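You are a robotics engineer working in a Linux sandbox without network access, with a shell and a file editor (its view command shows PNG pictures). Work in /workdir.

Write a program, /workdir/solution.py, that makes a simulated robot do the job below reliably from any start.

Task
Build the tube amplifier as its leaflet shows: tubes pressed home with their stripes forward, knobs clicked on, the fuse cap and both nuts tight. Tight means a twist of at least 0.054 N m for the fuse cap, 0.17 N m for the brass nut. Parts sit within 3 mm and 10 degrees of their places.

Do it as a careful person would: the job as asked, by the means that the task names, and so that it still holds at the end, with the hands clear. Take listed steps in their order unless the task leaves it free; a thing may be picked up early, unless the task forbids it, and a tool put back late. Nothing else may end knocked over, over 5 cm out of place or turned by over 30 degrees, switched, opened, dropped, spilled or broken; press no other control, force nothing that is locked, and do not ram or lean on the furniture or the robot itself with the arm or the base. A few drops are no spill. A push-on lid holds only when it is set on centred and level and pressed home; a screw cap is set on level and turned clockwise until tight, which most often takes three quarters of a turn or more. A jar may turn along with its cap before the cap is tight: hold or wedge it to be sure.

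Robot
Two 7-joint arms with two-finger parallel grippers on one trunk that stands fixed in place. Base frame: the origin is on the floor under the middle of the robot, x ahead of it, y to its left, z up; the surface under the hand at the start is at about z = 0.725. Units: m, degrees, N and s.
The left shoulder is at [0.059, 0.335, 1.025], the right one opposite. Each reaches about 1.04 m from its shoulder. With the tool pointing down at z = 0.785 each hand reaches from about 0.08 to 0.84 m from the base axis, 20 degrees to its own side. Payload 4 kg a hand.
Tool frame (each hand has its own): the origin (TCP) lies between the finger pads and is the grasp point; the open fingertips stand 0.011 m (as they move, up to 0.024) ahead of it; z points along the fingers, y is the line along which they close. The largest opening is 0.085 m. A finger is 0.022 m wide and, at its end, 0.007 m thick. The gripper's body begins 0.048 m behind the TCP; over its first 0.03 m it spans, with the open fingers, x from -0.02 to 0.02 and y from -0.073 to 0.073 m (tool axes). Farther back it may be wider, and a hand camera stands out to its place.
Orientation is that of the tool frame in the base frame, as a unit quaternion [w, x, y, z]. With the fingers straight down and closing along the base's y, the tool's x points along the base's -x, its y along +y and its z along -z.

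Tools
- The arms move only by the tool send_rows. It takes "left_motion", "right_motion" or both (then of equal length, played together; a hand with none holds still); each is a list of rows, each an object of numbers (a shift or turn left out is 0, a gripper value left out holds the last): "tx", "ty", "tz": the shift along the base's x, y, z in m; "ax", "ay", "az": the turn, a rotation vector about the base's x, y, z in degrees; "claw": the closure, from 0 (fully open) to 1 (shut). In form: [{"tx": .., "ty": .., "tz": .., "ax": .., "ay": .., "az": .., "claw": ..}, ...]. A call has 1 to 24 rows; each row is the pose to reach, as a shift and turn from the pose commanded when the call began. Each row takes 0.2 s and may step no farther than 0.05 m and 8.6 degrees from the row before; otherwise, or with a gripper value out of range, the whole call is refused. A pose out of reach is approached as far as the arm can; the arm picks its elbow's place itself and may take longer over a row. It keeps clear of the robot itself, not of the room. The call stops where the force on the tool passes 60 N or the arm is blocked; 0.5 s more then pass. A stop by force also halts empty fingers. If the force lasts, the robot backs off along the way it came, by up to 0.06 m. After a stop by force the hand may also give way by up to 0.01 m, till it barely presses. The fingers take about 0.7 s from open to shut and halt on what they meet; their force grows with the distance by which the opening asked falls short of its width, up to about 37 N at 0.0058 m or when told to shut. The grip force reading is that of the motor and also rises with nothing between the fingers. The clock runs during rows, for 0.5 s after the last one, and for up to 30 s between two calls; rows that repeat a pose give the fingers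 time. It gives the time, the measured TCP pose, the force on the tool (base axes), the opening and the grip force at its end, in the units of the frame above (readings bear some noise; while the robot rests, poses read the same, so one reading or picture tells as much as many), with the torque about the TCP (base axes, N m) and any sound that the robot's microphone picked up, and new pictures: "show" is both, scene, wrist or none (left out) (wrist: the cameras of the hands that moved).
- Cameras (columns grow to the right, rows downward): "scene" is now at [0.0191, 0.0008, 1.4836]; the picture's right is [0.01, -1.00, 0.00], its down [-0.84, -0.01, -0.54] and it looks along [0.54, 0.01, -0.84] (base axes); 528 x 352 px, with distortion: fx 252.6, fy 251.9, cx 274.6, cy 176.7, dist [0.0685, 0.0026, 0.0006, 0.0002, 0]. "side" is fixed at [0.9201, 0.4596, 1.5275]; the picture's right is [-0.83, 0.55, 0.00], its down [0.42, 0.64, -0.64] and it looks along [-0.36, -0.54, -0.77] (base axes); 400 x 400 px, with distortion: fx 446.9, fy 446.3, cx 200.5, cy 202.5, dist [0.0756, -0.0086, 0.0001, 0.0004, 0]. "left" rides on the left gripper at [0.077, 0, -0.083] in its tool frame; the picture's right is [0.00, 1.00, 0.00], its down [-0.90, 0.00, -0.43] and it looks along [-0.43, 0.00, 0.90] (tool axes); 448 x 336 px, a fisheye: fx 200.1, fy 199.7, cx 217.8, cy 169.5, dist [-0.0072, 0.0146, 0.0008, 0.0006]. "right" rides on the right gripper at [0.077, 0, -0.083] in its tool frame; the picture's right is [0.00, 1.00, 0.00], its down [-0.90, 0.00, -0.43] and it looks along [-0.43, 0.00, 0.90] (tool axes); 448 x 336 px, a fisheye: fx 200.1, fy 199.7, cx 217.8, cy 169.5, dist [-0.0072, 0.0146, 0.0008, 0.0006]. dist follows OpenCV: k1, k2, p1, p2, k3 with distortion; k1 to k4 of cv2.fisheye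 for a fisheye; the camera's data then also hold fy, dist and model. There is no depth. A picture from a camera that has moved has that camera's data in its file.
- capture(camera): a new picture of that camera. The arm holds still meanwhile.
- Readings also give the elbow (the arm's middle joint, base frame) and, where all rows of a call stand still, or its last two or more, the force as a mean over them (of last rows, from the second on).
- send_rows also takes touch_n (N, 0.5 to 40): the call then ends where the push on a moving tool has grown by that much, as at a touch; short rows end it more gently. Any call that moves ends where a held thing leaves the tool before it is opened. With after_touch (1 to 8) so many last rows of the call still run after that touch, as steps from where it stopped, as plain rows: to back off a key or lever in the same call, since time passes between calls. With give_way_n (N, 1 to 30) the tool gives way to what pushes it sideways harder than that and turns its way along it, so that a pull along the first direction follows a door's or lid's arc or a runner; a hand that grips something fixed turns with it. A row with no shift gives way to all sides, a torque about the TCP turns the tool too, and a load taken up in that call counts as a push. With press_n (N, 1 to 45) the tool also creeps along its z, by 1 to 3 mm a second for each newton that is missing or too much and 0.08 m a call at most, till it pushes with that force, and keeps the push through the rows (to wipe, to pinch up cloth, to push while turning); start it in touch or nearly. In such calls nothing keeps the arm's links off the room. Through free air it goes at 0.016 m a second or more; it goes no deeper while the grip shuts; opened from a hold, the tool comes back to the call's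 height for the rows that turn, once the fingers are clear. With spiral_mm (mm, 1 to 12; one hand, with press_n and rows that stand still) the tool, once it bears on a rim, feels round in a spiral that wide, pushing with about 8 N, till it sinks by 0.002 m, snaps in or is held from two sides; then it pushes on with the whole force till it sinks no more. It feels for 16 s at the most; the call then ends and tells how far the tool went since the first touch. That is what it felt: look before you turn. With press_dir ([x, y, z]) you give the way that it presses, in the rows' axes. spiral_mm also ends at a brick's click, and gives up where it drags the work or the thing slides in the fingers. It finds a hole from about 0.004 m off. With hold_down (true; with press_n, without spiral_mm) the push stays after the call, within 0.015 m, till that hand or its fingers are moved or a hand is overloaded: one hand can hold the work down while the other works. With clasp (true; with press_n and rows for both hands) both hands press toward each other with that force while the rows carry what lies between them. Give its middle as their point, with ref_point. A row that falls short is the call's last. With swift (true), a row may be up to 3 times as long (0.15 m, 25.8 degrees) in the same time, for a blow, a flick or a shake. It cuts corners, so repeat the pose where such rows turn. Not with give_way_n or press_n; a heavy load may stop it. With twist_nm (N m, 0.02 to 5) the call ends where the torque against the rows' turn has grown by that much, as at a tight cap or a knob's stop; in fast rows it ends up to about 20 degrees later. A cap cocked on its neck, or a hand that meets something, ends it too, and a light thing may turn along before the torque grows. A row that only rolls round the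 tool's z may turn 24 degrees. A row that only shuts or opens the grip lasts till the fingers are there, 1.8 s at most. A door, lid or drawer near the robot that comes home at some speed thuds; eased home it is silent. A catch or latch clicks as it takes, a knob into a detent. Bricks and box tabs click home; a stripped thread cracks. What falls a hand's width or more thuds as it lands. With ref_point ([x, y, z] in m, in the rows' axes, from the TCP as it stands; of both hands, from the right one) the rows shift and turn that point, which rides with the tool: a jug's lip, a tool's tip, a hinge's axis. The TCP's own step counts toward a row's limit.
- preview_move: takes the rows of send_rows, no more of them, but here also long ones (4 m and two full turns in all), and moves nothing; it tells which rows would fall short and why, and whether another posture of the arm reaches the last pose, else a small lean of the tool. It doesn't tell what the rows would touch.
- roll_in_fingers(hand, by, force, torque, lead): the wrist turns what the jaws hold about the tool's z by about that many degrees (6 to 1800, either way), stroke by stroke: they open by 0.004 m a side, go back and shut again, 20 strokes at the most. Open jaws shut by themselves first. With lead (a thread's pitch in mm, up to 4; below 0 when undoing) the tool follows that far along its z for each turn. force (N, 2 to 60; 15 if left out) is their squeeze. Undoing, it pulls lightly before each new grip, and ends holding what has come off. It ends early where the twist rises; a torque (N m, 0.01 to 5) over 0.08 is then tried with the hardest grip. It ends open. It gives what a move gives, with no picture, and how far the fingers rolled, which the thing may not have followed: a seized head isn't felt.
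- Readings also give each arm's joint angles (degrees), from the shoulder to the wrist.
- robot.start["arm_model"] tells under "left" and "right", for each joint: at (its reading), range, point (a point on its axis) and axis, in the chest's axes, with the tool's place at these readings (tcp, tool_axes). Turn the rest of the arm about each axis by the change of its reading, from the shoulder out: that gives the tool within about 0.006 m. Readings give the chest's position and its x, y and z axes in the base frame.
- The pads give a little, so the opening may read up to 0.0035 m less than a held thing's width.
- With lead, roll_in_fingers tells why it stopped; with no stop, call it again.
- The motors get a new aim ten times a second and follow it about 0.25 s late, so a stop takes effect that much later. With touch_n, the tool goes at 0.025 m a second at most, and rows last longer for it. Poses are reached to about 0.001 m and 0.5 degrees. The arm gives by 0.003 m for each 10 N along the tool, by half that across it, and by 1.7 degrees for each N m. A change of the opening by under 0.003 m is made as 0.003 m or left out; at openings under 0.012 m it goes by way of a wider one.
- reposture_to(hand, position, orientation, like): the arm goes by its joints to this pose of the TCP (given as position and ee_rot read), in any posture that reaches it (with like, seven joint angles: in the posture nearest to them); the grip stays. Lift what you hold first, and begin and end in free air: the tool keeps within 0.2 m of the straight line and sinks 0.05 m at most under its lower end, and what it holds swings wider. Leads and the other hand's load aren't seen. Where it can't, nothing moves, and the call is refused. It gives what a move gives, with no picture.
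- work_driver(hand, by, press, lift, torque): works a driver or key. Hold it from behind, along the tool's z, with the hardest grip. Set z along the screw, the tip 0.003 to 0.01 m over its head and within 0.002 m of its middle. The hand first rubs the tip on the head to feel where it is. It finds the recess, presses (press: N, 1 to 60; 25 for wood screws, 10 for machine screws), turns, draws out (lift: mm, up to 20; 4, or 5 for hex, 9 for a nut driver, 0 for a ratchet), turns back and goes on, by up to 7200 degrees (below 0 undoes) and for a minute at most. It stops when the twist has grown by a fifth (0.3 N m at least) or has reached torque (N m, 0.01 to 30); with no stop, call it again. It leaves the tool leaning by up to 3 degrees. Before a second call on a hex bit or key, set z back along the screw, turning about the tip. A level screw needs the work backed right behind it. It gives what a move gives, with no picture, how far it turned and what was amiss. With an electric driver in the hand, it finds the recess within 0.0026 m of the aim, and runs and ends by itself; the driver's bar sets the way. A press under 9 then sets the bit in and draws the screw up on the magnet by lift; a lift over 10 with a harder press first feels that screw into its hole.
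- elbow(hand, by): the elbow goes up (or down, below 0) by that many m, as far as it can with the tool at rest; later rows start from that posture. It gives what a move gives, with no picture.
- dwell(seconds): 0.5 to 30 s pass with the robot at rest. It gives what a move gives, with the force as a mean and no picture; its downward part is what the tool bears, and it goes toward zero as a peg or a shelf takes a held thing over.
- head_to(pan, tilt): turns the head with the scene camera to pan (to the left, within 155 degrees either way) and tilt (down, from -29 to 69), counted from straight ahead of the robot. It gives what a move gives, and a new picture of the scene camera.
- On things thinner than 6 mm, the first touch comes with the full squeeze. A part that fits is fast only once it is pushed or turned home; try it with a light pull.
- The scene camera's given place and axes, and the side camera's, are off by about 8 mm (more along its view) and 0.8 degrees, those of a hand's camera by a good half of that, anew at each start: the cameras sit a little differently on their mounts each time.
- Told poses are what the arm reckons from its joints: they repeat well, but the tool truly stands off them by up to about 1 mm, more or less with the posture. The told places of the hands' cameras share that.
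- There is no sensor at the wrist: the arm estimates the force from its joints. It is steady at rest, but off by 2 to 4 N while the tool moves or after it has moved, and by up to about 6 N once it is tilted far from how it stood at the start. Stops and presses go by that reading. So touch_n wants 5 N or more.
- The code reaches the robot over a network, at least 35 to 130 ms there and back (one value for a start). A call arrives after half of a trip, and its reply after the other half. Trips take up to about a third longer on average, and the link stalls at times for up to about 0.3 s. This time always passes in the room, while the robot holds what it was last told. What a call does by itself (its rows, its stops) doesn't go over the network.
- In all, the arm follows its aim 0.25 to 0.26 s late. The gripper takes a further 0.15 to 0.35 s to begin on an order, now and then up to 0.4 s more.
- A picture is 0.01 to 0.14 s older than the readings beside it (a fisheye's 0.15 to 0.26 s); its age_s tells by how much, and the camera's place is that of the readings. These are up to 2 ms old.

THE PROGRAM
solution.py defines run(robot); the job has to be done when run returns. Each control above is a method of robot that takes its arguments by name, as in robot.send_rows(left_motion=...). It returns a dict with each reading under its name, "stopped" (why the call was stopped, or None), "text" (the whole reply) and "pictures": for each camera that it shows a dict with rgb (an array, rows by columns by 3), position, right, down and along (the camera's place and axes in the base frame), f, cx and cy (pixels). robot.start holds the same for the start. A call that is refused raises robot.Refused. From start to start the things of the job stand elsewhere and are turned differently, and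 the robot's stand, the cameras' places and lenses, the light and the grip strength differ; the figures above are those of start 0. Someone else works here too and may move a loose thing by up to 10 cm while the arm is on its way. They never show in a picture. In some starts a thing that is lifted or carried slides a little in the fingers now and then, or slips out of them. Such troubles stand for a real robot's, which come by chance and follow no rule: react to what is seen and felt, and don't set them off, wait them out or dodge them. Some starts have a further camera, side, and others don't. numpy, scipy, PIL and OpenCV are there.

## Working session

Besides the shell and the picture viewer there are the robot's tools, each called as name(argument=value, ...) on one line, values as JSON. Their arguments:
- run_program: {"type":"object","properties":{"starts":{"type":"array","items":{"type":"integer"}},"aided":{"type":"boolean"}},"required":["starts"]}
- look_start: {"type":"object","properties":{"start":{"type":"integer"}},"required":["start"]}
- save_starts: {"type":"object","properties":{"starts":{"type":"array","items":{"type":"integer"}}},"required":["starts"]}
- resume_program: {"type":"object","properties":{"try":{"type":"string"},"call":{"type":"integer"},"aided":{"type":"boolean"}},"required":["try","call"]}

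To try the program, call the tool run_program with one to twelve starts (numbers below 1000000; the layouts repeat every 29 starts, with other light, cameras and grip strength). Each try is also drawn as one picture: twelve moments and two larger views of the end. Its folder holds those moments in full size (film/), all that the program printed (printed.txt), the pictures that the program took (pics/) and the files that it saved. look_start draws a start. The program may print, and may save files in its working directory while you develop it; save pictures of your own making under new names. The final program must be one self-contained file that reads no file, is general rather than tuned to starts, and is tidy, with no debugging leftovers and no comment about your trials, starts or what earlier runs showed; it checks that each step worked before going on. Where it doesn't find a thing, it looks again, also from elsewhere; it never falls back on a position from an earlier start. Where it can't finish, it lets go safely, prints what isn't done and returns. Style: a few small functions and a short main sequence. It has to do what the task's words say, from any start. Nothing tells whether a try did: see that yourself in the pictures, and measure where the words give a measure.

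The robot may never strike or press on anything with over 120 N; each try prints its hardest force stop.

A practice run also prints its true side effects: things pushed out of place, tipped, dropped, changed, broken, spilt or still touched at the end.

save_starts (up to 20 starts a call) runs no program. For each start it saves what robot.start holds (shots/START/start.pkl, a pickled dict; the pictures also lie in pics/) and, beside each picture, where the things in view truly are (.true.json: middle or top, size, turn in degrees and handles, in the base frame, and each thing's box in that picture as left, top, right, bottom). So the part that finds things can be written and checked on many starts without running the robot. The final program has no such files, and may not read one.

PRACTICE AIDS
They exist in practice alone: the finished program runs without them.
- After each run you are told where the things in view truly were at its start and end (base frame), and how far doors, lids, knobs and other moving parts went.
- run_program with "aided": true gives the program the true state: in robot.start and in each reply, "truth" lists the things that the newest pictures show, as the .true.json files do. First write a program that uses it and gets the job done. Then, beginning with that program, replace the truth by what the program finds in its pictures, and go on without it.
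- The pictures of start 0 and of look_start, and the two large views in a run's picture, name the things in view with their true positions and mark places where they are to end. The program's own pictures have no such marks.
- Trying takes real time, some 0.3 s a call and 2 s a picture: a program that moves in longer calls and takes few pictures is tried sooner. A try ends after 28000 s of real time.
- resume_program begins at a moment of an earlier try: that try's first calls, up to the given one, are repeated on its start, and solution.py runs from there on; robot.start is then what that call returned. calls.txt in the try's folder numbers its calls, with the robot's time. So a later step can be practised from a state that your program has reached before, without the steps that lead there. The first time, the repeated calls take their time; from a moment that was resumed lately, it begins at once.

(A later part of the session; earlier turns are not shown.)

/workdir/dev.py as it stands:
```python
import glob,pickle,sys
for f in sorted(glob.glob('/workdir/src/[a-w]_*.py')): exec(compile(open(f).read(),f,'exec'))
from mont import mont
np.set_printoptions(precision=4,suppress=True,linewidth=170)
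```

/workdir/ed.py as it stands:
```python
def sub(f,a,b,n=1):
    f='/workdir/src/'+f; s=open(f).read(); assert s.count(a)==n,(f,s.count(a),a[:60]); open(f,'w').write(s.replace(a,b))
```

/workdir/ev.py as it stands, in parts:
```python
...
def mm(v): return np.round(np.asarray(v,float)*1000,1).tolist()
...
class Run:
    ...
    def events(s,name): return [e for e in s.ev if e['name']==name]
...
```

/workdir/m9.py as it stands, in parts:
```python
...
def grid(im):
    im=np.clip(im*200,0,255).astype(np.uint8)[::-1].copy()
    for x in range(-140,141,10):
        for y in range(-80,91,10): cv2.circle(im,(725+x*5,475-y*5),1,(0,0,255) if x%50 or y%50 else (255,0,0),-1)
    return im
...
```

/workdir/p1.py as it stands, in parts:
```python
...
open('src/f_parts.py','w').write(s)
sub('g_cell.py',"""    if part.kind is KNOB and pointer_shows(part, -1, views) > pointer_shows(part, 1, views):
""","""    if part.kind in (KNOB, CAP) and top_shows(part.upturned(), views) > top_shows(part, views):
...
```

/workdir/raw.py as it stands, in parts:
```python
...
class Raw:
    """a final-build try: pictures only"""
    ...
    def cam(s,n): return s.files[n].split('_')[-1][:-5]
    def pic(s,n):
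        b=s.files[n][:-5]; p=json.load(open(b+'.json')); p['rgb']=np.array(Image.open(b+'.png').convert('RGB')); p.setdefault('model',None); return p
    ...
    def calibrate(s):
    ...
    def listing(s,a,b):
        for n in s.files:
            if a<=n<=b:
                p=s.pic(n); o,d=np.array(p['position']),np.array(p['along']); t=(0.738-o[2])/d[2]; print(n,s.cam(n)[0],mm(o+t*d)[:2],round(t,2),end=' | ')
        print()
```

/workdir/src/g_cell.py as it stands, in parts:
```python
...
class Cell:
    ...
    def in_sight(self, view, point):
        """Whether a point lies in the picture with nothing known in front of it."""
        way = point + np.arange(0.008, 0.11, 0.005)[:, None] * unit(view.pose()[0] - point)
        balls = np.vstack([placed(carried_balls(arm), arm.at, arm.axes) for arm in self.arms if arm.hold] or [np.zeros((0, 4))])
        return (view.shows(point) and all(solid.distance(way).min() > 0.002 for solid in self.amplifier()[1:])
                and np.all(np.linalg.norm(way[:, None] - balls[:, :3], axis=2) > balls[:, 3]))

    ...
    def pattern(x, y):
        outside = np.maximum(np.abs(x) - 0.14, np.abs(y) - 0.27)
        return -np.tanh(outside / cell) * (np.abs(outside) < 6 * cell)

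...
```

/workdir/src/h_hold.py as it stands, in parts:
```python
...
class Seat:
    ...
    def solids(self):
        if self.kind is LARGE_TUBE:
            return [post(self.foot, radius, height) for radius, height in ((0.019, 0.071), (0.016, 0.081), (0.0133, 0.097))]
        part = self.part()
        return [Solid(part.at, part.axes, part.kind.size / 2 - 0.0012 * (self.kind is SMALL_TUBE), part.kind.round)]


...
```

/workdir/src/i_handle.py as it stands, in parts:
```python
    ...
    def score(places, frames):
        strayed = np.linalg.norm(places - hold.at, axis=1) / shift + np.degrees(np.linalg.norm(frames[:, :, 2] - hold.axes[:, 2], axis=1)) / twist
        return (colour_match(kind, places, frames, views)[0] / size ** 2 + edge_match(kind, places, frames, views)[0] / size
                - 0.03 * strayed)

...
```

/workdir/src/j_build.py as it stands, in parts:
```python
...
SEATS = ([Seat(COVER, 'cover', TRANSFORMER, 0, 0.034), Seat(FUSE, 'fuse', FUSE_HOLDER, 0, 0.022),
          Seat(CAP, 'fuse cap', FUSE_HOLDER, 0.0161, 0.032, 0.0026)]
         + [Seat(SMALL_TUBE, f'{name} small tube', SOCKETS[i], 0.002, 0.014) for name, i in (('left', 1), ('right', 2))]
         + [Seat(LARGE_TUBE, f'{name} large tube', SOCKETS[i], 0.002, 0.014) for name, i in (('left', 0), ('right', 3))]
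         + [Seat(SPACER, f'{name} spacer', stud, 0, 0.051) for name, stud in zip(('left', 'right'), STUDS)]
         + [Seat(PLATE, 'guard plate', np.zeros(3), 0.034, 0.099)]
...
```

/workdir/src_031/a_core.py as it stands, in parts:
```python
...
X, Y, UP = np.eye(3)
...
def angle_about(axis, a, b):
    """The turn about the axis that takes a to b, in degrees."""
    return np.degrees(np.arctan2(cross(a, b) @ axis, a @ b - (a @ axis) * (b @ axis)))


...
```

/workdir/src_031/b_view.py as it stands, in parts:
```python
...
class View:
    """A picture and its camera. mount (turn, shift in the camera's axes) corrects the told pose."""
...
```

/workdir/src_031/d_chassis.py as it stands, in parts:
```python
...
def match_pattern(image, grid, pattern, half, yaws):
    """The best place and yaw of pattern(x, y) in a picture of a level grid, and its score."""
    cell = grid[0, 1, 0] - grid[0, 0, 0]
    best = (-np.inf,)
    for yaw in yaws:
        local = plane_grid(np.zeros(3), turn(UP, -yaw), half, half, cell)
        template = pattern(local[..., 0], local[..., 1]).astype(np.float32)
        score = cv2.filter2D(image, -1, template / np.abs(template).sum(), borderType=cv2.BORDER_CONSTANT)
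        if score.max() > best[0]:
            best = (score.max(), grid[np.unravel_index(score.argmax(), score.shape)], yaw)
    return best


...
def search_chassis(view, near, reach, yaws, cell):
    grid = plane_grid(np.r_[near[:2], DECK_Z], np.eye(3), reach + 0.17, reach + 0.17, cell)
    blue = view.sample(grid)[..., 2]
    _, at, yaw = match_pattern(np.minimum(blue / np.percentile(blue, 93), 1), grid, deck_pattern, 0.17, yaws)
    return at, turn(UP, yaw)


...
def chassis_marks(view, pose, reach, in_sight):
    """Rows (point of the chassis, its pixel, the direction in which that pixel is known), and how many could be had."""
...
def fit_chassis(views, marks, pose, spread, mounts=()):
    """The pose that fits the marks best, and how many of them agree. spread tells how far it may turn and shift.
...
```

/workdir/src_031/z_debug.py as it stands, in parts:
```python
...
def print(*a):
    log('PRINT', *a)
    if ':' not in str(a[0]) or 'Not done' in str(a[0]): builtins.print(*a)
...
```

```bash
cd /workdir && grep -n head_to runs/032_start304/calls.txt; cat > t62.py <<'E'
from raw import *
r=Raw(32,304); c=r.calibrate(); print(mm(c.chassis[0]),angle_about(UP,X,c.chassis[1][:,0]))
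hs=[n for n in r.files if r.cam(n)=='scene']; print(hs); n=hs[-1]
r.listing(n-25,n+60)
c.fitted=[x for q in SEATS[:9] for x in q.solids()]
view=View(r.pic(n),np.zeros(6)); ch=search_chassis(view,np.array([0.58,0,0]),0.24,range(0,360,4),0.004); print('overview',mm(ch[0]),angle_about(UP,X,ch[1][:,0]))
ns=[k for k in r.files if n-15<k<n+45]
ims=[cv2.resize(r.pic(k)['rgb'],(448,336)) for k in ns][:9]
ims+= [ims[0]*0]*(-len(ims)%3)
Image.fromarray(np.vstack([np.hstack(ims[i:i+3]) for i in range(0,len(ims),3)])).save('v304.png'); print(ns)
E
python t62.py
```

```text
6:6 14.1 s head_to
660:660 1323.6 s head_to
715:715 1453.3 s head_to
[510.5, 21.5, 767.7] 1.8112414895429299
[8, 717, 773]
748 l [748.7, 19.2] 0.23 | 752 l [744.2, 18.9] 0.23 | 757 l [759.4, 22.5] 0.24 | 762 l [746.7, -28.6] 0.21 | 770 l [688.5, 27.6] 0.34 | 773 s [661.0, -1.2] 0.99 | 776 r [479.7, -18.9] 0.24 | 779 r [549.9, 17.0] 0.28 | 784 r [493.8, 30.8] 0.24 | 787 r [502.2, 70.5] 0.24 | 791 r [448.5, 28.1] 0.25 | 796 l [691.4, 25.9] 0.34 | 809 l [690.7, 14.2] 0.19 | 813 l [690.5, 10.0] 0.2 | 817 l [693.7, 16.1] 0.16 | 822 l [697.4, 12.6] 0.16 | 829 l [413.3, 25.1] 0.22 | 
overview [492.0, 24.0, 770.8] 3.9999999999959996
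[762, 770, 773, 776, 779, 784, 787, 791, 796, 809, 813, 817]
```

View /workdir/v304.png

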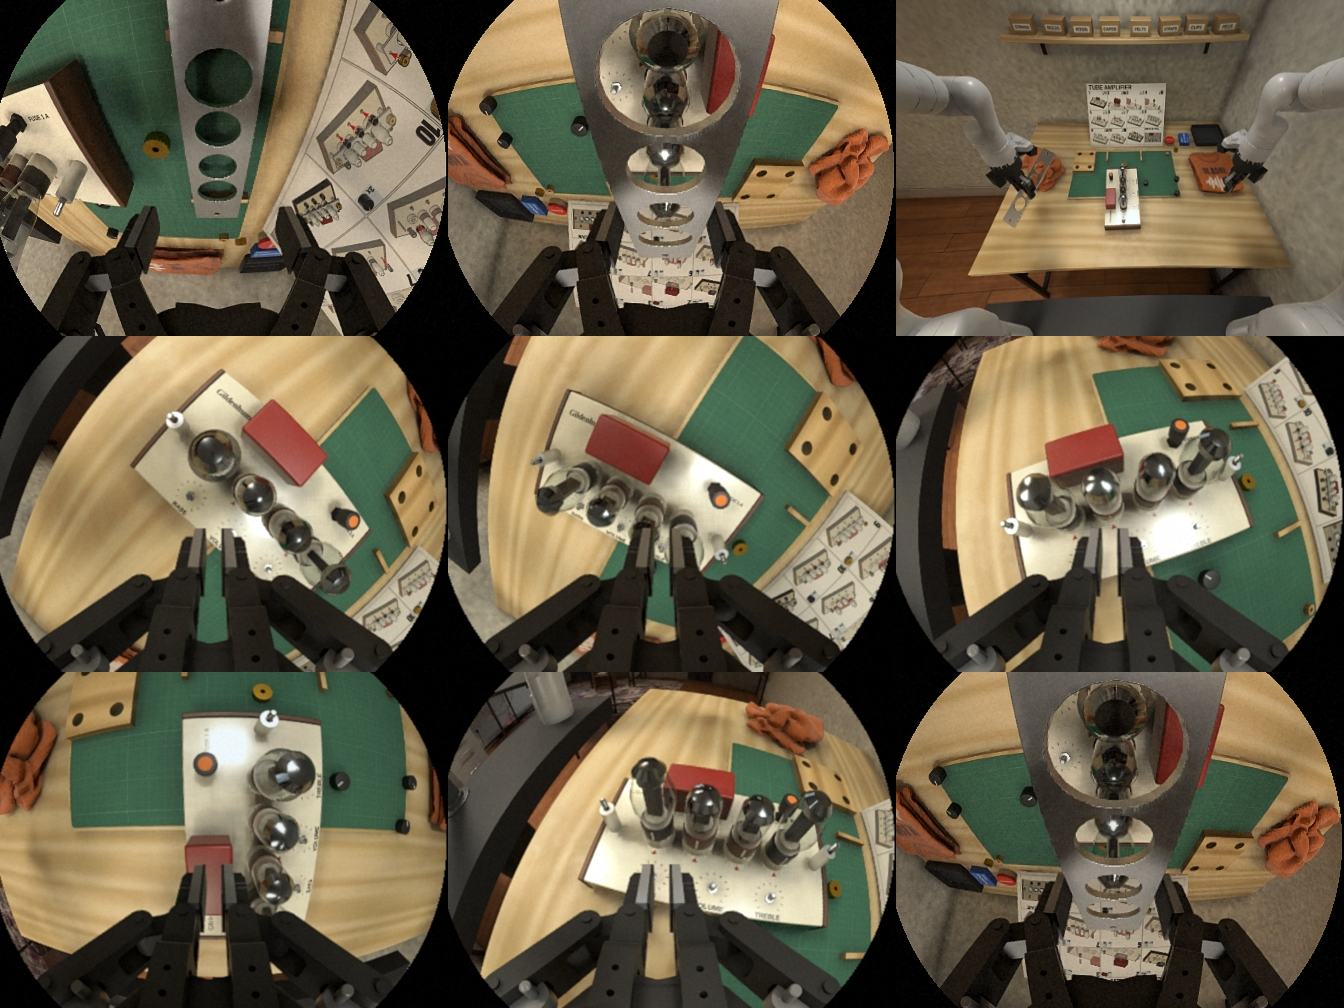

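```bash
cd /workdir && grep -c head_to runs/03[02]_start*/calls.txt | tr '\n' ' '; cat > t63.py <<'E'
from raw import *
r=Raw(32,304); c=r.calibrate(); good=c.chassis
c.fitted=[x for q in SEATS[:9] for x in q.solids()]
r.listing(700,745)
for n in r.files:
    if 700<n<800 and r.cam(n)!='scene':
        v=r.view(n,False); out=[]
        for pose in (good,):
            for reach in (0.005,0.0025):
                marks,count=chassis_marks(v,pose,reach,c.in_sight)
                pose,ag=fit_chassis([v],[marks],pose,[0.001,0.001,0.015,0.002,0.002,0.0002]); out.append((count,len(marks),int(ag)))
        s=search_chassis(v,good[0]+[-0.018,0,0],0.035,4+np.arange(-8,9,2),0.002)
        print(n,r.cam(n),out,mm(pose[0]-good[0]),'search',mm(s[0]-good[0]),round(angle_about(UP,X,s[1][:,0])))
E
python t63.py
```

```text
runs/030_start203/calls.txt:2 runs/030_start204/calls.txt:1 runs/030_start205/calls.txt:1 runs/030_start206/calls.txt:1 runs/030_start208/calls.txt:1 runs/030_start211/calls.txt:1 runs/030_start213/calls.txt:1 runs/030_start217/calls.txt:1 runs/030_start225/calls.txt:1 runs/030_start227/calls.txt:1 runs/030_start229/calls.txt:1 runs/030_start231/calls.txt:1 runs/032_start300/calls.txt:1 runs/032_start301/calls.txt:1 runs/032_start302/calls.txt:2 runs/032_start303/calls.txt:1 runs/032_start304/calls.txt:3 runs/032_start305/calls.txt:1 runs/032_start306/calls.txt:1 runs/032_start307/calls.txt:1 runs/032_start308/calls.txt:1 runs/032_start309/calls.txt:1 runs/032_start310/calls.txt:1 runs/032_start311/calls.txt:1 700 l [760.1, 20.5] 0.24 | 706 l [746.5, -24.7] 0.2 | 714 l [662.4, 25.1] 0.31 | 717 s [661.0, -1.2] 0.99 | 722 r [910.8, -115.3] 0.25 | 725 r [989.5, -101.5] 0.32 | 728 r [932.3, -84.0] 0.27 | 731 r [967.7, -46.0] 0.31 | 734 r [888.8, -71.5] 0.24 | 
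706 left [(14, 12, 12), (14, 12, 12)] [-0.2, 1.7, 0.1] search [-64.0, -136.0, 3.1] 0
714 left [(19, 3, 3), (21, 0, 0)] [3.8, 3.0, 0.1] search [58.0, -136.0, 3.1] 0/workdir/src/d_chassis.py:54: RuntimeWarning: divide by zero encountered in divide
  _, at, yaw = match_pattern(np.minimum(blue / np.percentile(blue, 93), 1), grid, deck_pattern, 0.17, yaws)
/workdir/src/d_chassis.py:54: RuntimeWarning: invalid value encountered in divide
  _, at, yaw = match_pattern(np.minimum(blue / np.percentile(blue, 93), 1), grid, deck_pattern, 0.17, yaws)
Traceback (most recent call last):
  File "/workdir/t63.py", line 12, in <module>
    s=search_chassis(v,good[0]+[-0.018,0,0],0.035,4+np.arange(-8,9,2),0.002)
  File "/workdir/src/d_chassis.py", line 54, in search_chassis
    _, at, yaw = match_pattern(np.minimum(blue / np.percentile(blue, 93), 1), grid, deck_pattern, 0.17, yaws)
    ^^^^^^^^^^
ValueError: not enough values to unpack (expected 3, got 1)
```

```bash
cd /workdir && cp -r src src_032 && python - <<'E'
from ed import sub
sub('d_chassis.py','''    """The best place and yaw of pattern(x, y) in a picture of a level grid, and its score."""
    cell = grid[0, 1, 0] - grid[0, 0, 0]
    best = (-np.inf,)
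''','''    """The best score, place and yaw of pattern(x, y) wholly within a picture of a level grid."""
    cell = grid[0, 1, 0] - grid[0, 0, 0]
    best, inner = (-np.inf,), (slice(round(half / cell), -round(half / cell)),) * 2
''')
sub('d_chassis.py','''        score = cv2.filter2D(image, -1, template / np.abs(template).sum(), borderType=cv2.BORDER_CONSTANT)
        if score.max() > best[0]:
            best = (score.max(), grid[np.unravel_index(score.argmax(), score.shape)], yaw)
''','''        score = cv2.filter2D(image, -1, template / np.abs(template).sum())[inner]
        if score.max() > best[0]:
            best = (score.max(), grid[inner][np.unravel_index(score.argmax(), score.shape)], yaw)
''')
sub('d_chassis.py','''np.minimum(blue / np.percentile(blue, 93), 1)''','''np.minimum(blue / max(np.percentile(blue, 93), 1), 1)''')
sub('g_cell.py','''np.arange(0.008, 0.11, 0.005)''','''np.arange(0.008, 0.2, 0.005)''')
E
cat > t64.py <<'E'
from raw import *
import re
# how far the rough finds were from the fine ones
A=[];M=[]
for d in sorted(glob.glob('runs/031_start*')+glob.glob('runs/02[678]_start*')):
    r=Run('/workdir/'+d); o=r.events('overview')[0]['after']; t=r.events('take_stock')[-1]['after']
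    A.append(np.r_[o['chassis'][0][:2]-t['chassis'][0][:2],t['chassis'][0][:2]]); M.append(np.r_[o['mat'][0][:2]-t['mat'][0][:2],t['mat'][0][:2]])
for Z in (np.array(A),np.array(M)): print(len(Z),'rough error max',mm(np.abs(Z[:,:2]).max(0)),'range',Z[:,2:].min(0),Z[:,2:].max(0))
for run,st in ((32,304),(32,302),(30,203)):
    r=Raw(run,st); c=r.calibrate(); print(st,mm(c.chassis[0]),round(angle_about(UP,X,c.chassis[1][:,0])))
    for n in [n for n in r.files if r.cam(n)=='scene']:
        ch=search_chassis(View(r.pic(n),np.zeros(6)),np.array([0.58,0,0]),0.24,range(0,360,4),0.004); print('   overview',n,mm(ch[0]-c.chassis[0]),round(angle_about(UP,X,ch[1][:,0])))
E
python t64.py
```

```text
42 rough error max [36.1, 23.7] range [ 0.4485 -0.148 ] [0.6223 0.0523]
42 rough error max [33.1, 28.2] range [ 0.6039 -0.1477] [0.674  0.0536]
304 [510.5, 21.5, 767.7] 2
   overview 8 [-2.5, 6.5, 3.1] 4
   overview 717 [-18.5, 2.5, 3.1] 4
   overview 773 [-18.5, 2.5, 3.1] 4
302 [529.6, -13.1, 768.2] 35
   overview 8 [2.4, 9.1, 2.6] 36
   overview 819 [-1.6, 5.1, 2.6] 36
203 [607.8, -0.9, 771.7] -90
   overview 9 [28.2, -3.1, -0.9] -88
   overview 781 [24.2, 0.9, -0.9] -92
```

```bash
cd /workdir && ls && diff -r src src_032; cmp solution.py final_032.py && echo same
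```

```text
ba0.pkl
build.sh
cal.pkl
cal.py
calls.py
covers.pkl
dev.py
e1.py
e2.py
e3.py
e4.py
e_feas.py
e_fit.py
e_spot.py
ed.py
edit1.py
edit2.py
edit3.py
ev.py
fake.py
final_030.py
final_032.py
fits.pkl
holdstat.py
lg.py
m1.py
m10.py
m11.py
m12.py
m13.py
m14.py
m15.py
m16.py
m17.py
m18.py
m19.py
m2.py
m20.py
m21.py
m22.py
m23.py
m24.py
m3.py
m4.py
m5.py
m6.py
m7.py
m8.py
m9.py
mk2.log
mk2.py
mkresume.py
mkstripes.py
mont.py
mosaic.pkl
names.py
o.png
o.txt
p1.py
pics
prof.py
r21.pkl
raw.py
rays.txt
res.py
runs
shots
slips.py
solution.py
src
src_024
src_025
src_027
src_028
src_029
src_031
src_032
st2
start0
stripes.pkl
stripestat.py
t1.py
t10.py
t11.py
t12.py
t13.py
t14.py
t15.py
t16.py
t17.py
t18.py
t19.py
t2.py
t20.py
t21.py
t22.py
t23.py
t24.py
t25.py
t26.py
t27.py
t28.py
t29.py
t3.py
t30.py
t31.py
t32.py
t33.py
t34.py
t35.py
t36.py
t37.py
t38.py
t39.py
t4.py
t40.py
t41.py
t42.py
t43.py
t44.py
t45.py
t46.pkl
t46.py
t47.py
t48.py
t49.py
t5.py
t50.py
t51.py
t52.py
t53.py
t54.py
t55.py
t56.log
t56.pkl
t56.py
t57.py
t58.py
t59.py
t6.py
t60.py
t61.py
t62.py
t63.py
t64.py
t7.py
t8.py
t9.py
tones.pkl
trace.py
truth.py
up.py
v
v14.png
v16.png
v18.png
v304.png
whites.pkl
diff -r src/d_chassis.py src_032/d_chassis.py
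30c30
<     """The best score, place and yaw of pattern(x, y) wholly within a picture of a level grid."""
---
>     """The best place and yaw of pattern(x, y) in a picture of a level grid, and its score."""
32c32
<     best, inner = (-np.inf,), (slice(round(half / cell), -round(half / cell)),) * 2
---
>     best = (-np.inf,)
36c36
<         score = cv2.filter2D(image, -1, template / np.abs(template).sum())[inner]
---
>         score = cv2.filter2D(image, -1, template / np.abs(template).sum(), borderType=cv2.BORDER_CONSTANT)
38c38
<             best = (score.max(), grid[inner][np.unravel_index(score.argmax(), score.shape)], yaw)
---
>             best = (score.max(), grid[np.unravel_index(score.argmax(), score.shape)], yaw)
54c54
<     _, at, yaw = match_pattern(np.minimum(blue / max(np.percentile(blue, 93), 1), 1), grid, deck_pattern, 0.17, yaws)
---
>     _, at, yaw = match_pattern(np.minimum(blue / np.percentile(blue, 93), 1), grid, deck_pattern, 0.17, yaws)
diff -r src/g_cell.py src_032/g_cell.py
54c54
<         way = point + np.arange(0.008, 0.2, 0.005)[:, None] * unit(view.pose()[0] - point)
---
>         way = point + np.arange(0.008, 0.11, 0.005)[:, None] * unit(view.pose()[0] - point)
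same
```

```bash
cd /workdir && cat src/d_chassis.py && grep -n "0.035" src/*.py && sed -n 1,120p src/g_cell.py
```

```text
# --- Seeing the chassis ---

# The chassis's frame: origin on its top plate amid the sockets, x to the right, y to the back.
TABLE_Z, MAT_Z, DECK_Z = 0.725, 0.735, 0.7708
DECK_X, DECK_FRONT, DECK_BACK = 0.1292, -0.0695, 0.0795
SOCKETS = [np.array([x, 0, 0.014]) for x in (-0.064, -0.022, 0.022, 0.064)]
SHAFTS = [np.array([x, -0.047, 0]) for x in (-0.060, 0, 0.060)]
STUDS = [np.array([x, 0, 0.051]) for x in (-0.117, 0.117)]
FUSE_HOLDER = np.array([0.075, 0.055, 0.022])
TRANSFORMER = np.array([-0.030, 0.055, 0.034])

PIN_HOLES = np.array([0.0088 * heading(a) for a in np.arange(22.5, 360, 45)])
DIAL_TICKS = np.array([0.0155 * heading(a) for a in np.arange(-45, 226, 27)])
SPOTS = ([(p, PIN_HOLES, 0.04) for p in SOCKETS] + [(p, DIAL_TICKS, 0.012) for p in SHAFTS]
         + [(np.array([p[0], -0.0218, 0]), np.zeros((1, 3)), 0.06) for p in SOCKETS])
EDGES = ([(np.array([s * DECK_X, y, -0.0006]), s * X) for s in (-1, 1) for y in np.r_[-0.06:-0.01:4j, 0.015:0.07:4j]]
         + [(np.array([x, DECK_FRONT, -0.001]), -Y) for x in (-0.12, -0.1, -0.08, -0.04, -0.02, 0.02, 0.04, 0.08, 0.1, 0.12)]
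         + [(np.array([x, DECK_BACK, -0.0008]), Y) for x in np.r_[-0.12:-0.09:3j, 0.02:0.12:7j]])


def plane_grid(at, axes, half_x, half_y, cell):
    """Points of a plane; rows run along its y, columns along its x."""
    xs, ys = (np.arange(-round(h / cell), round(h / cell) + 1) * cell for h in (half_x, half_y))
    return at + xs[None, :, None] * axes[:, 0] + ys[:, None, None] * axes[:, 1]


def match_pattern(image, grid, pattern, half, yaws):
    """The best score, place and yaw of pattern(x, y) wholly within a picture of a level grid."""
    cell = grid[0, 1, 0] - grid[0, 0, 0]
    best, inner = (-np.inf,), (slice(round(half / cell), -round(half / cell)),) * 2
    for yaw in yaws:
        local = plane_grid(np.zeros(3), turn(UP, -yaw), half, half, cell)
        template = pattern(local[..., 0], local[..., 1]).astype(np.float32)
        score = cv2.filter2D(image, -1, template / np.abs(template).sum())[inner]
        if score.max() > best[0]:
            best = (score.max(), grid[inner][np.unravel_index(score.argmax(), score.shape)], yaw)
    return best


def deck_pattern(x, y):
    """Light where the top plate is, dark just round it and at the transformer and the fuse holder."""
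    outside = np.maximum(np.abs(x) - DECK_X, np.maximum(DECK_FRONT - y, y - DECK_BACK))
    dark = (((outside > 0) & (outside < 0.012)) | (np.hypot(x - FUSE_HOLDER[0], y - FUSE_HOLDER[1]) < 0.009)
            | ((np.abs(x - TRANSFORMER[0]) < 0.034) & (np.abs(y - TRANSFORMER[1]) < 0.02)))
    light = (outside < 0) & ~dark & ((outside > -0.02) | (y > 0.025))
    return light / light.sum() - dark / dark.sum()


def search_chassis(view, near, reach, yaws, cell):
    grid = plane_grid(np.r_[near[:2], DECK_Z], np.eye(3), reach + 0.17, reach + 0.17, cell)
    blue = view.sample(grid)[..., 2]
    _, at, yaw = match_pattern(np.minimum(blue / max(np.percentile(blue, 93), 1), 1), grid, deck_pattern, 0.17, yaws)
    return at, turn(UP, yaw)


def find_spot(view, at, axes, dots, least, reach):
    """The pixel where a group of dark dots best fits, near a point of the chassis."""
    cell, margin = 0.0003, np.abs(dots).max() + 0.004
    grid = plane_grid(at, axes, margin + reach, margin + reach, cell)
    patch = np.log(view.sample(grid)[..., 1] + 8)
    darkness = np.clip(cv2.GaussianBlur(patch, (0, 0), 7) - cv2.GaussianBlur(patch, (0, 0), 2), -3 * least, 5 * least)
    middle, n = len(grid) // 2, int(reach / cell)
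    shifts = np.round(dots[:, :2] / cell).astype(int) + middle
    score = np.mean([darkness[v - n:v + n + 1, u - n:u + n + 1] for u, v in shifts], 0)
    v, u = np.unravel_index(score.argmax(), score.shape)
    if score.max() > least and 0 < min(u, v) and max(u, v) < 2 * n:
        weight = np.maximum(score - 0.8 * score.max(), 0) * (np.hypot(*np.ogrid[-v:2 * n + 1 - v, -u:2 * n + 1 - u]) < 4)
        v, u = (np.array(ndimage.center_of_mass(weight)) - n) * cell
        return view.project(at + axes @ [u, v, 0])


def find_edge(view, at, outward, along, reach):
    """The pixel where the light top plate ends, and the edge's normal in the picture."""
    grid = plane_grid(at, np.c_[outward, along], reach + 0.002, 0.004, 0.0002)
    profile = ((view.sample(grid)[..., 2] / 255) ** 2.2).mean(0)
    drop = -ndimage.gaussian_filter1d(profile, 3, order=1)
    i = drop.argmax()
    if 9 < i < len(drop) - 10 and profile[i + 10] < 0.7 * profile[i - 10] and profile[i - 10] > 0.03:
        point = grid[len(grid) // 2, i]
        tangent = unit(view.project(point + 0.002 * along) - view.project(point))
        return view.project(point), np.array([-tangent[1], tangent[0]])


def chassis_marks(view, pose, reach, in_sight):
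    """Rows (point of the chassis, its pixel, the direction in which that pixel is known), and how many could be had."""
    at, axes = pose
    spots, edges = ([mark for mark in marks if in_sight(view, at + axes @ mark[0])] for marks in (SPOTS, EDGES))
    rows = []
    for point, dots, least in spots:
        pixel = find_spot(view, at + axes @ point, axes, dots, least, reach)
        if pixel is not None:
            rows += [np.r_[point, pixel, direction] for direction in np.eye(2) * (1.5 if len(dots) > 1 else 1)]
    for point, outward in edges:
        found = find_edge(view, at + axes @ point, axes @ outward, axes @ cross(UP, outward), reach)
        rows += [np.r_[point, found[0], 0.6 * found[1]]] if found else []
    return np.reshape(rows, (-1, 7)), 2 * len(spots) + len(edges)


def fit_chassis(views, marks, pose, spread, mounts=()):
    """The pose that fits the marks best, and how many of them agree. spread tells how far it may turn and shift.
    The cameras' mounts that are given are fitted in place, and each view may be a little off on its own."""
    scale = np.r_[spread, np.tile([0.01] * 3 + [0.004] * 3, len(mounts)), np.tile([0.0012] * 3 + [0.0004] * 3, len(views))]
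    x = np.r_[np.zeros(6), np.ravel(mounts), np.zeros(6 * len(views))]

    def misses(view, rows, change):
        points = pose[0] + change[3:6] + rows[:, :3] @ (rotmat(change[:3]) @ pose[1]).T
        return np.sum((view.project(points, view.mount + change[6:]) - rows[:, 3:5]) * rows[:, 5:], 1)

    for tolerance in (5, 3, 2, 1, 0.5, 0.4, 0.4):
        normal, agreeing = np.diag((0.3 / scale) ** 2), 0
        slope = normal @ x
        for number, (view, rows) in enumerate(zip(views, marks), 1 + len(mounts)):
            blocks = [0, number] + [i + 1 for i, mount in enumerate(mounts) if mount is view.mount]
            index = (6 * np.array(blocks)[:, None] + np.arange(6)).ravel()
            miss = misses(view, rows, x[index[:12]])
            J = np.array([misses(view, rows, x[index[:12]] + step) - miss for step in 1e-6 * np.eye(12)]) / 1e-6
            J = np.r_[J, J[6:]][:len(index)]
            weighted = J / (1 + (miss / tolerance) ** 2)
            normal[np.ix_(index, index)] += weighted @ J.T
            slope[index] += weighted @ miss
            agreeing += np.sum(np.abs(miss) < 1)
        x -= np.linalg.solve(normal, slope)
        for mount, fitted in zip(mounts, x[6:].reshape(-1, 6)):
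            mount[:] = fitted
    return (pose[0] + x[3:6], rotmat(x[:3]) @ pose[1]), agreeing


def deck_colour(views, pose):
    points = pose[0] + np.array([[[x, y, 0] for x in (-0.1, -0.09, 0.09, 0.1) for y in (-0.05, -0.03, 0.03)]]) @ pose[1].T
    return np.median(np.concatenate([view.sample(points)[view.shows(points)] for view in views]), 0)
src/e_space.py:80:OVER_DECK = box([-0.137, DECK_FRONT, -0.035], [0.137, DECK_BACK, 0.05])
src/e_space.py:84:    return ([box([-0.137, DECK_FRONT - 0.002, -0.035], [0.137, DECK_BACK, 0]),
src/f_parts.py:8:    'wood': [(0.11, -0.18, -0.25, 0.03, 0.045, 0.25), (0.17, -0.28, -0.5, 0.035, 0.05, 0.3), (0.2, -0.38, -1.1, 0.04, 0.08, 0.3)],
src/f_parts.py:9:    'plain': [(0.0, 0.0, 0.0, 0.035, 0.04, 0.22)],
src/f_parts.py:12:    'steel': [(-0.035, 0.11, -0.2, 0.035, 0.05, 0.4), (0.0, 0.04, -0.7, 0.035, 0.05, 0.35)],
src/g_cell.py:136:    poses = [search_chassis(view, cell.chassis[0], 0.035, yaw + np.arange(-8, 9, 2), 0.002) for view in views]
src/g_cell.py:247:    cell.mat = find_mat(views, cell.mat[0], 0.035, angle_about(UP, X, cell.mat[1][:, 0]) + np.arange(-3, 3.1, 0.5), 0.0015)
src/h_hold.py:107:    points = placed(balls[balls[:, 2] > -0.035], *pose)[None, :, :3]
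src/j_build.py:161:    travel(arm, at + up * 0.035, axes)
src/j_build.py:175:    arm.line(arm.aim[0] + up * 0.035, step=0.012)
src/x_collect.py:46:            if any(np.linalg.norm(c-e)<0.035 for e in done): continue


# --- Looking round the work ---

class Cell:
    """The robot, and what is known of the work in front of it."""

    def __init__(self, robot, seats):
        self.robot, self.reply, self.snaps, self.random = robot, robot.start, 0, np.random.default_rng(0)
        self.arms = Arm(self, 'left'), Arm(self, 'right')
        self.mat = self.leaflet = self.chassis = self.table = self.unsure = None
        self.seats, self.fitted, self.parts, self.failed_grips = list(seats), [], [], []
        self.strayed, self.bumped, self.searches, self.troubles, self.stagings = set(), False, 0, 0, 0

    @property
    def wall(self):
        return self.mat[0][1] - 0.58 if self.mat else -0.5

    def ground(self):
        return [solid.moved(self.mat) for solid in GROUND]

    def amplifier(self):
        return [solid.moved(self.chassis) for solid in chassis_solids() + self.fitted]

    def tops(self):
        return [solid for solid in self.amplifier() if not solid.cylinder]

    def floors(self):
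        """What a loose part may rest on."""
        return self.ground() + [solid.moved(self.mat) for solid in PLATE_RESTS + RACK_TOP] + self.tops()

    def obstacles(self, but=None):
        fixtures = [solid.moved(self.mat) for solid in ROOM + PLATE_RESTS + [RACK, FUSE_STAND]] + [LEAFLET.moved(self.leaflet or self.mat)]
        return fixtures + self.amplifier() + [part.solid() for part in self.parts if part is not but]

    def in_the_way(self):
        if not self.chassis:
            return GROUND[:1]
        return self.ground() + self.obstacles() + [solid.moved(self.mat) for solid in CLUTTER]

    def screens(self, point):
        """What may hide a point from a camera."""
        solids = self.amplifier() + [part.solid() for part in self.parts if part.kind.height > 0.03 and part.merit > 0.75]
        return [solid for solid in solids if 0.002 < solid.distance(point) < 0.1]

    def off_limits(self, kind):
        """Where no loose part of this kind can be; on the chassis only if one has strayed from a hand."""
        return ([solid.moved(self.mat) for solid in OFF_LIMITS + [BY_THE_TRAY] * (self.searches < 2)]
                + [solid.moved(self.leaflet) for solid in [BEHIND_LEAFLET] + [LEAFLET_FOOT] * (kind in TUBES)]
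                + [OVER_DECK.moved(self.chassis)] * (kind not in self.strayed))

    def in_sight(self, view, point):
        """Whether a point lies in the picture with nothing known in front of it."""
        way = point + np.arange(0.008, 0.2, 0.005)[:, None] * unit(view.pose()[0] - point)
        balls = np.vstack([placed(carried_balls(arm), arm.at, arm.axes) for arm in self.arms if arm.hold] or [np.zeros((0, 4))])
        return (view.shows(point) and all(solid.distance(way).min() > 0.002 for solid in self.amplifier()[1:])
                and np.all(np.linalg.norm(way[:, None] - balls[:, :3], axis=2) > balls[:, 3]))

    def failures(self, part):
        """The tool's axes in the grips that have failed about where a part is."""
        return [axes for place, axes in self.failed_grips if apart(part.at, place) < 0.02]

    def wanted(self, kind):
        return sum(seat.kind is kind for seat in self.seats)


def picture(arm):
    hands = np.vstack([placed(hand_balls(each.opening), each.at, each.axes) for each in arm.cell.arms])
    return studied(arm.capture(), arm.whites, hands)


def go_look(arm, target, distance, **wishes):
    """Bring the camera to where it shows the target, if there is such a place."""
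    pose = viewpoint(arm, target, distance, **wishes)
    try:
        if pose:
            travel(arm, *pose)
    except Trouble:
        arm.line(*raised(arm, arm.aim, arm.aim[0][2] + 0.05))
        return False
    return bool(pose)


def nearer_arm(cell, point):
    return cell.arms[int(point[1] < 0)]


def outward(arm, point):
    return angle_about(UP, X, (point - arm.shoulder) * [1, 1, 0])


def find_mat(views, near, reach, yaws, cell):
    def pattern(x, y):
        outside = np.maximum(np.abs(x) - 0.14, np.abs(y) - 0.27)
        return -np.tanh(outside / cell) * (np.abs(outside) < 6 * cell)

    grid = plane_grid(np.r_[near[:2], MAT_Z], np.eye(3), reach + 0.31, reach + 0.31, cell)
    _, at, yaw = match_pattern(mosaic(views, grid, 'mat'), grid, pattern, 0.31, yaws)
    return at * [1, 1, 0], turn(UP, yaw)


def find_leaflet(views, mat):
    """The leaflet's frame, by the white band that its lower part makes."""
    guess = LEAFLET.moved(mat)
    grid = plane_grid(guess.at - guess.axes @ [0.012, 0, 0.115], guess.axes[:, 1:], 0.36, 0.02, 0.004)
    band = np.repeat([-1, 1, 0.15, 1, -1], [8, 8, 89, 8, 8])
    middle = grid[0, np.convolve(mosaic(views, grid, 'white').mean(0), band, 'same').argmax()]
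    return mat[0] + mat[1][:, 1] * ((middle - guess.at) @ mat[1][:, 1]), mat[1]


def overview(cell, pan=0):
    """Find the chassis and the mat roughly, with the head's camera."""
    for arm in cell.arms:
        park(arm)
    cell.reply = cell.robot.head_to(pan=pan, tilt=50)
    view, middle = View(cell.reply['pictures']['scene'], np.zeros(6)), np.array([0.58, 0, 0])
    chassis = search_chassis(view, middle, 0.24, range(0, 360, 4), 0.004)
    studied(view, [deck_colour([view], chassis)] * 2, np.zeros((0, 4)))
    cell.chassis, cell.mat = chassis, cell.mat or find_mat([view], middle, 0.22, range(-20, 21, 2), 0.005)
```

```bash
cd /workdir && grep -n "def place_chassis" -A60 src/*.py | cut -d- -f3- | head -150; cat t61.py; cat build.sh
```

```text
src/g_cell.py:133:def place_chassis(cell, views, mounts=()):
    """Fit the chassis to near views; tell whether they bear it out."""
    yaw = angle_about(UP, X, cell.chassis[1][:, 0])
    poses = [search_chassis(view, cell.chassis[0], 0.035, yaw + np.arange(-8, 9, 2), 0.002) for view in views]
    for reach in (0.005, 0.0025, 0.0025):
        marks, counts = zip(*[chassis_marks(view, pose, reach, cell.in_sight) for view, pose in zip(views, poses)])
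        cell.chassis, agreeing = fit_chassis(views, marks, cell.chassis, [0.05, 0.05, 0.1, 0.03, 0.03, 0.01], mounts)
        poses = [cell.chassis] * len(views)
    return agreeing > 0.45 * sum(counts)


def touch_deck(arm):
    """The height of the chassis's origin, felt with closed fingertips."""
    spot = arm.cell.chassis[1] @ [0.03, 0.045, 0]
    at = arm.cell.chassis[0] + spot + UP * tip_ahead(0)
    axes = min((down(azimuth) for azimuth in range(0, 360, 30)), key=lambda axes: arm.strain(at, axes))
    preset(arm, 0)
    travel(arm, at + UP * 0.015, axes)
    if not arm.touch(at - UP * 0.008, 0.002):
        raise Trouble('the chassis is not where it seemed to be')
    height = arm.at[2] - tip_ahead(0) - spot[2]
    arm.line(at + UP * 0.04)
    return height


def calibrate(cell, attempt):
    """Find the chassis exactly, and with it how the hands' cameras sit and see colours. Gives the views."""
    for arm in cell.arms:
        arm.mount[:] = 0
    overview(cell, pan=(0, 15, -15)[attempt])
    cell.parts = stored_parts(cell)
    shots, mounts = view_chassis(cell, cell.arms), [arm.mount for arm in cell.arms]
    views = [view for view, _, _ in shots]
    if not place_chassis(cell, views, mounts):
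        raise Trouble('the chassis was not found')
    marks = [chassis_marks(view, cell.chassis, 0.0025, cell.in_sight)[0] for view in views]
    felt = np.r_[cell.chassis[0][:2], touch_deck(cell.arms[1])], cell.chassis[1]
    cell.chassis, _ = fit_chassis(views, marks, felt, [0.02, 0.02, 0.02, 0.01, 0.01, 0.0003], mounts)
    for arm in cell.arms:
        arm.whites = find_whites([view for view, taker, _ in shots if taker is arm], cell.chassis, cell.mat)
    return [studied(view, arm.whites, balls) for view, arm, balls in shots]


def track_chassis(cell, view):
    """Follow small shifts of the chassis; tell whether it is still about where it was."""
    pose = cell.chassis
    for reach in (0.005, 0.0025):
        marks, count = chassis_marks(view, pose, reach, cell.in_sight)
        pose, agreeing = fit_chassis([view], [marks], pose, [0.001, 0.001, 0.015, 0.002, 0.002, 0.0002])
    if agreeing >= max(0.45 * count, 8):
        cell.chassis = pose
    return agreeing >= 0.3 * count or count < 12


def likely_places(cell, views, kind, sign, grids, known, count):
    """Of so many blobs with a sign of this kind of part, rows (place, views of it), the likeliest first."""
    deck, tried = cell.amplifier()[0], []
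    places = [blob for grid in grids[:-1] for blob in blobs(views, sign, grid, known + [deck])]
    if kind in cell.strayed:
        places += [blob for blob in blobs(views, sign, grids[-1], known) if deck.distance(blob[1]) < 0.011]
    for strength, point in sorted(places, key=lambda blob: -blob[0]):
exec(open('dev.py').read())
D={
300:'563 53 778 -90|c 613 83 791 90|p 558 53 807 -90|s 559 -64 788|s 558 170 788|L 558 -11 821 -90|L 558 117 821 -90|S 558 31 811 -92|S 558 75 811 -90|n 558 170 816|n 559 -64 816|k 511 53 782|k 511 -7 782|k 511 113 782|f 613 -22 797',
301:'521 -11 778 94|c 474 -44 791 94|p 526 -10 807 94|s 533 -127 788|s 518 106 788|L 522 53 821 93|L 529 -74 821 96|S 524 12 811 94|S 527 -32 811 96|n 518 106 816|n 533 -127 816|k 576 -67 782|k 569 52 782|k 572 -7 782|f 466 61 797',
302:'525 -9 775 35|c 472 16 785 35|p 526 -13 805 35|s 624 54 790|s 432 -81 780|L 474 -50 816 34|L 578 24 821 34|S 508 -26 807 35|S 544 -1 809 35|n 431 -80 808|n 622 54 818|k 506 -86 778|k 604 -17 783|k 555 -52 780|f 557 75 796',
303:'563 2 778 -90|c 613 32 791 -90|p 558 2 807 -90|s 558 119 788|s 557 -115 788|L 558 -62 821 -91|L 558 66 821 -88|S 558 24 811 -89|S 558 -20 811 -92|n 558 119 816|n 558 -115 816|k 511 2 782|k 511 62 782|k 511 -58 782|f 613 -73 797',
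304:'509 27 775 1|c 477 75 786 -179|p 507 22 804 1|s 625 22 791|s 392 21 778|L 571 22 821 2|L 443 21 814 -1|S 529 22 808 0|S 486 21 806 -1|n 390 21 806|n 624 23 819|k 510 -25 778|k 450 -26 775|k 569 -25 782|f 583 77 798',
305:'563 -48 778 -90|c 612 -17 791 -90|p 558 -47 807 -90|s 558 -164 788|s 558 69 788|L 558 -112 821 -90|L 558 16 821 -90|S 558 -70 811 -92|S 558 -26 811 -90|n 558 69 816|n 558 -165 816|k 511 12 782|k 511 -108 782|k 511 -48 782|f 613 -123 797',
306:'614 3 778 -90|c 665 33 791 90|p 609 3 807 -90|s 609 -114 788|s 609 120 788|L 609 -61 821 -91|L 609 67 821 -90|S 609 -19 811 -90|S 609 25 811 -88|n 609 120 816|n 609 -114 816|k 562 3 782|k 562 -57 782|k 562 63 782|f 664 -72 797',
307:'452 -130 774 -175|c 485 -177 789 5|p 450 -125 803 -175|s 334 -136 778|s 567 -115 790|L 513 -119 820 -173|L 386 -131 814 -174|S 472 -123 808 -175|S 428 -127 806 -174|n 566 -115 818|n 333 -136 806|k 388 -84 775|k 507 -73 781|k 447 -79 778|f 381 -187 790',
308:'614 -147 778 -90|c 665 -118 791 90|p 609 -147 807 -90|s 610 -31 788|s 609 -265 788|L 609 -211 821 -90|L 609 -83 821 -91|S 609 -169 811 -90|S 609 -125 811 -90|n 609 -264 816|n 609 -30 816|k 562 -87 782|k 562 -207 782|k 562 -147 782|f 664 -222 797',
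309:'501 -100 775 -29|c 497 -41 788 -29|p 497 -105 804 -29|s 395 -48 779|s 601 -160 790|L 440 -74 815 -24|L 552 -135 821 -30|S 516 -115 808 -28|S 477 -94 806 -28|n 394 -48 807|n 599 -160 818|k 528 -174 780|k 423 -117 774|k 476 -146 777|f 590 -92 799',
310:'505 -9 774 -26|c 499 48 787 154|p 502 -13 804 154|s 607 -64 790|s 397 37 779|L 443 14 814 -25|L 558 -41 820 -27|S 521 -23 808 -27|S 481 -4 806 -27|n 395 37 807|n 606 -64 817|k 482 -56 777|k 428 -30 774|k 536 -82 780|f 593 4 798',
311:'542 7 776 13|c 501 49 788 13|p 543 2 805 13|s 429 -23 783|s 657 29 789|L 480 -12 817 11|L 605 17 820 12|S 564 7 809 12|S 521 -2 808 18|n 429 -24 810|n 657 28 817|k 612 -30 781|k 554 -43 780|k 495 -57 778|f 604 73 796'}
K=dict(c=COVER,p=PLATE,s=SPACER,L=LARGE_TUBE,S=SMALL_TUBE,n=NUT,k=KNOB,f=CAP)
for st,t in D.items():
    rows=t.split('|'); ch=np.array(rows[0].split(),float); R=turn(UP,ch[3]); o=ch[:3]/1000-R@[0,0.005,0.0073]
    A,B,names,yaws=[np.array([0,0.005,0.0073])],[ch[:3]/1000],['chassis'],[]
    for r in rows[1:]:
        k,*v=r.split(); v=np.array(v,float); s=min((s for s in SEATS if s.kind is K[k]),key=lambda s:np.linalg.norm(o+R@s.part().at-v[:3]/1000))
        A.append(s.part().at); B.append(v[:3]/1000); names.append(s.name)
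        if k in 'LS': yaws.append(int(wrap(v[3]-ch[3])))
    A,B=np.array(A),np.array(B); Rr=Rotation.align_vectors(B-B.mean(0),A-A.mean(0))[0]; e=np.linalg.norm(Rr.apply(A-A.mean(0))+B.mean(0)-B,axis=1)
    print(st,'seats',len(set(names))-1,'worst %.1f mm (%s)'%(e.max()*1000,names[e.argmax()]),'tube yaws',yaws)
#!/bin/bash
# build.sh [debug]
cd /workdir
if [ "$1" = final ]; then cat src/[a-w]_*.py > solution.py; else cat src/[a-w]_*.py src/z_debug.py $2 > solution.py; fi
python -c "import solution" && echo built $(wc -l < solution.py)
```

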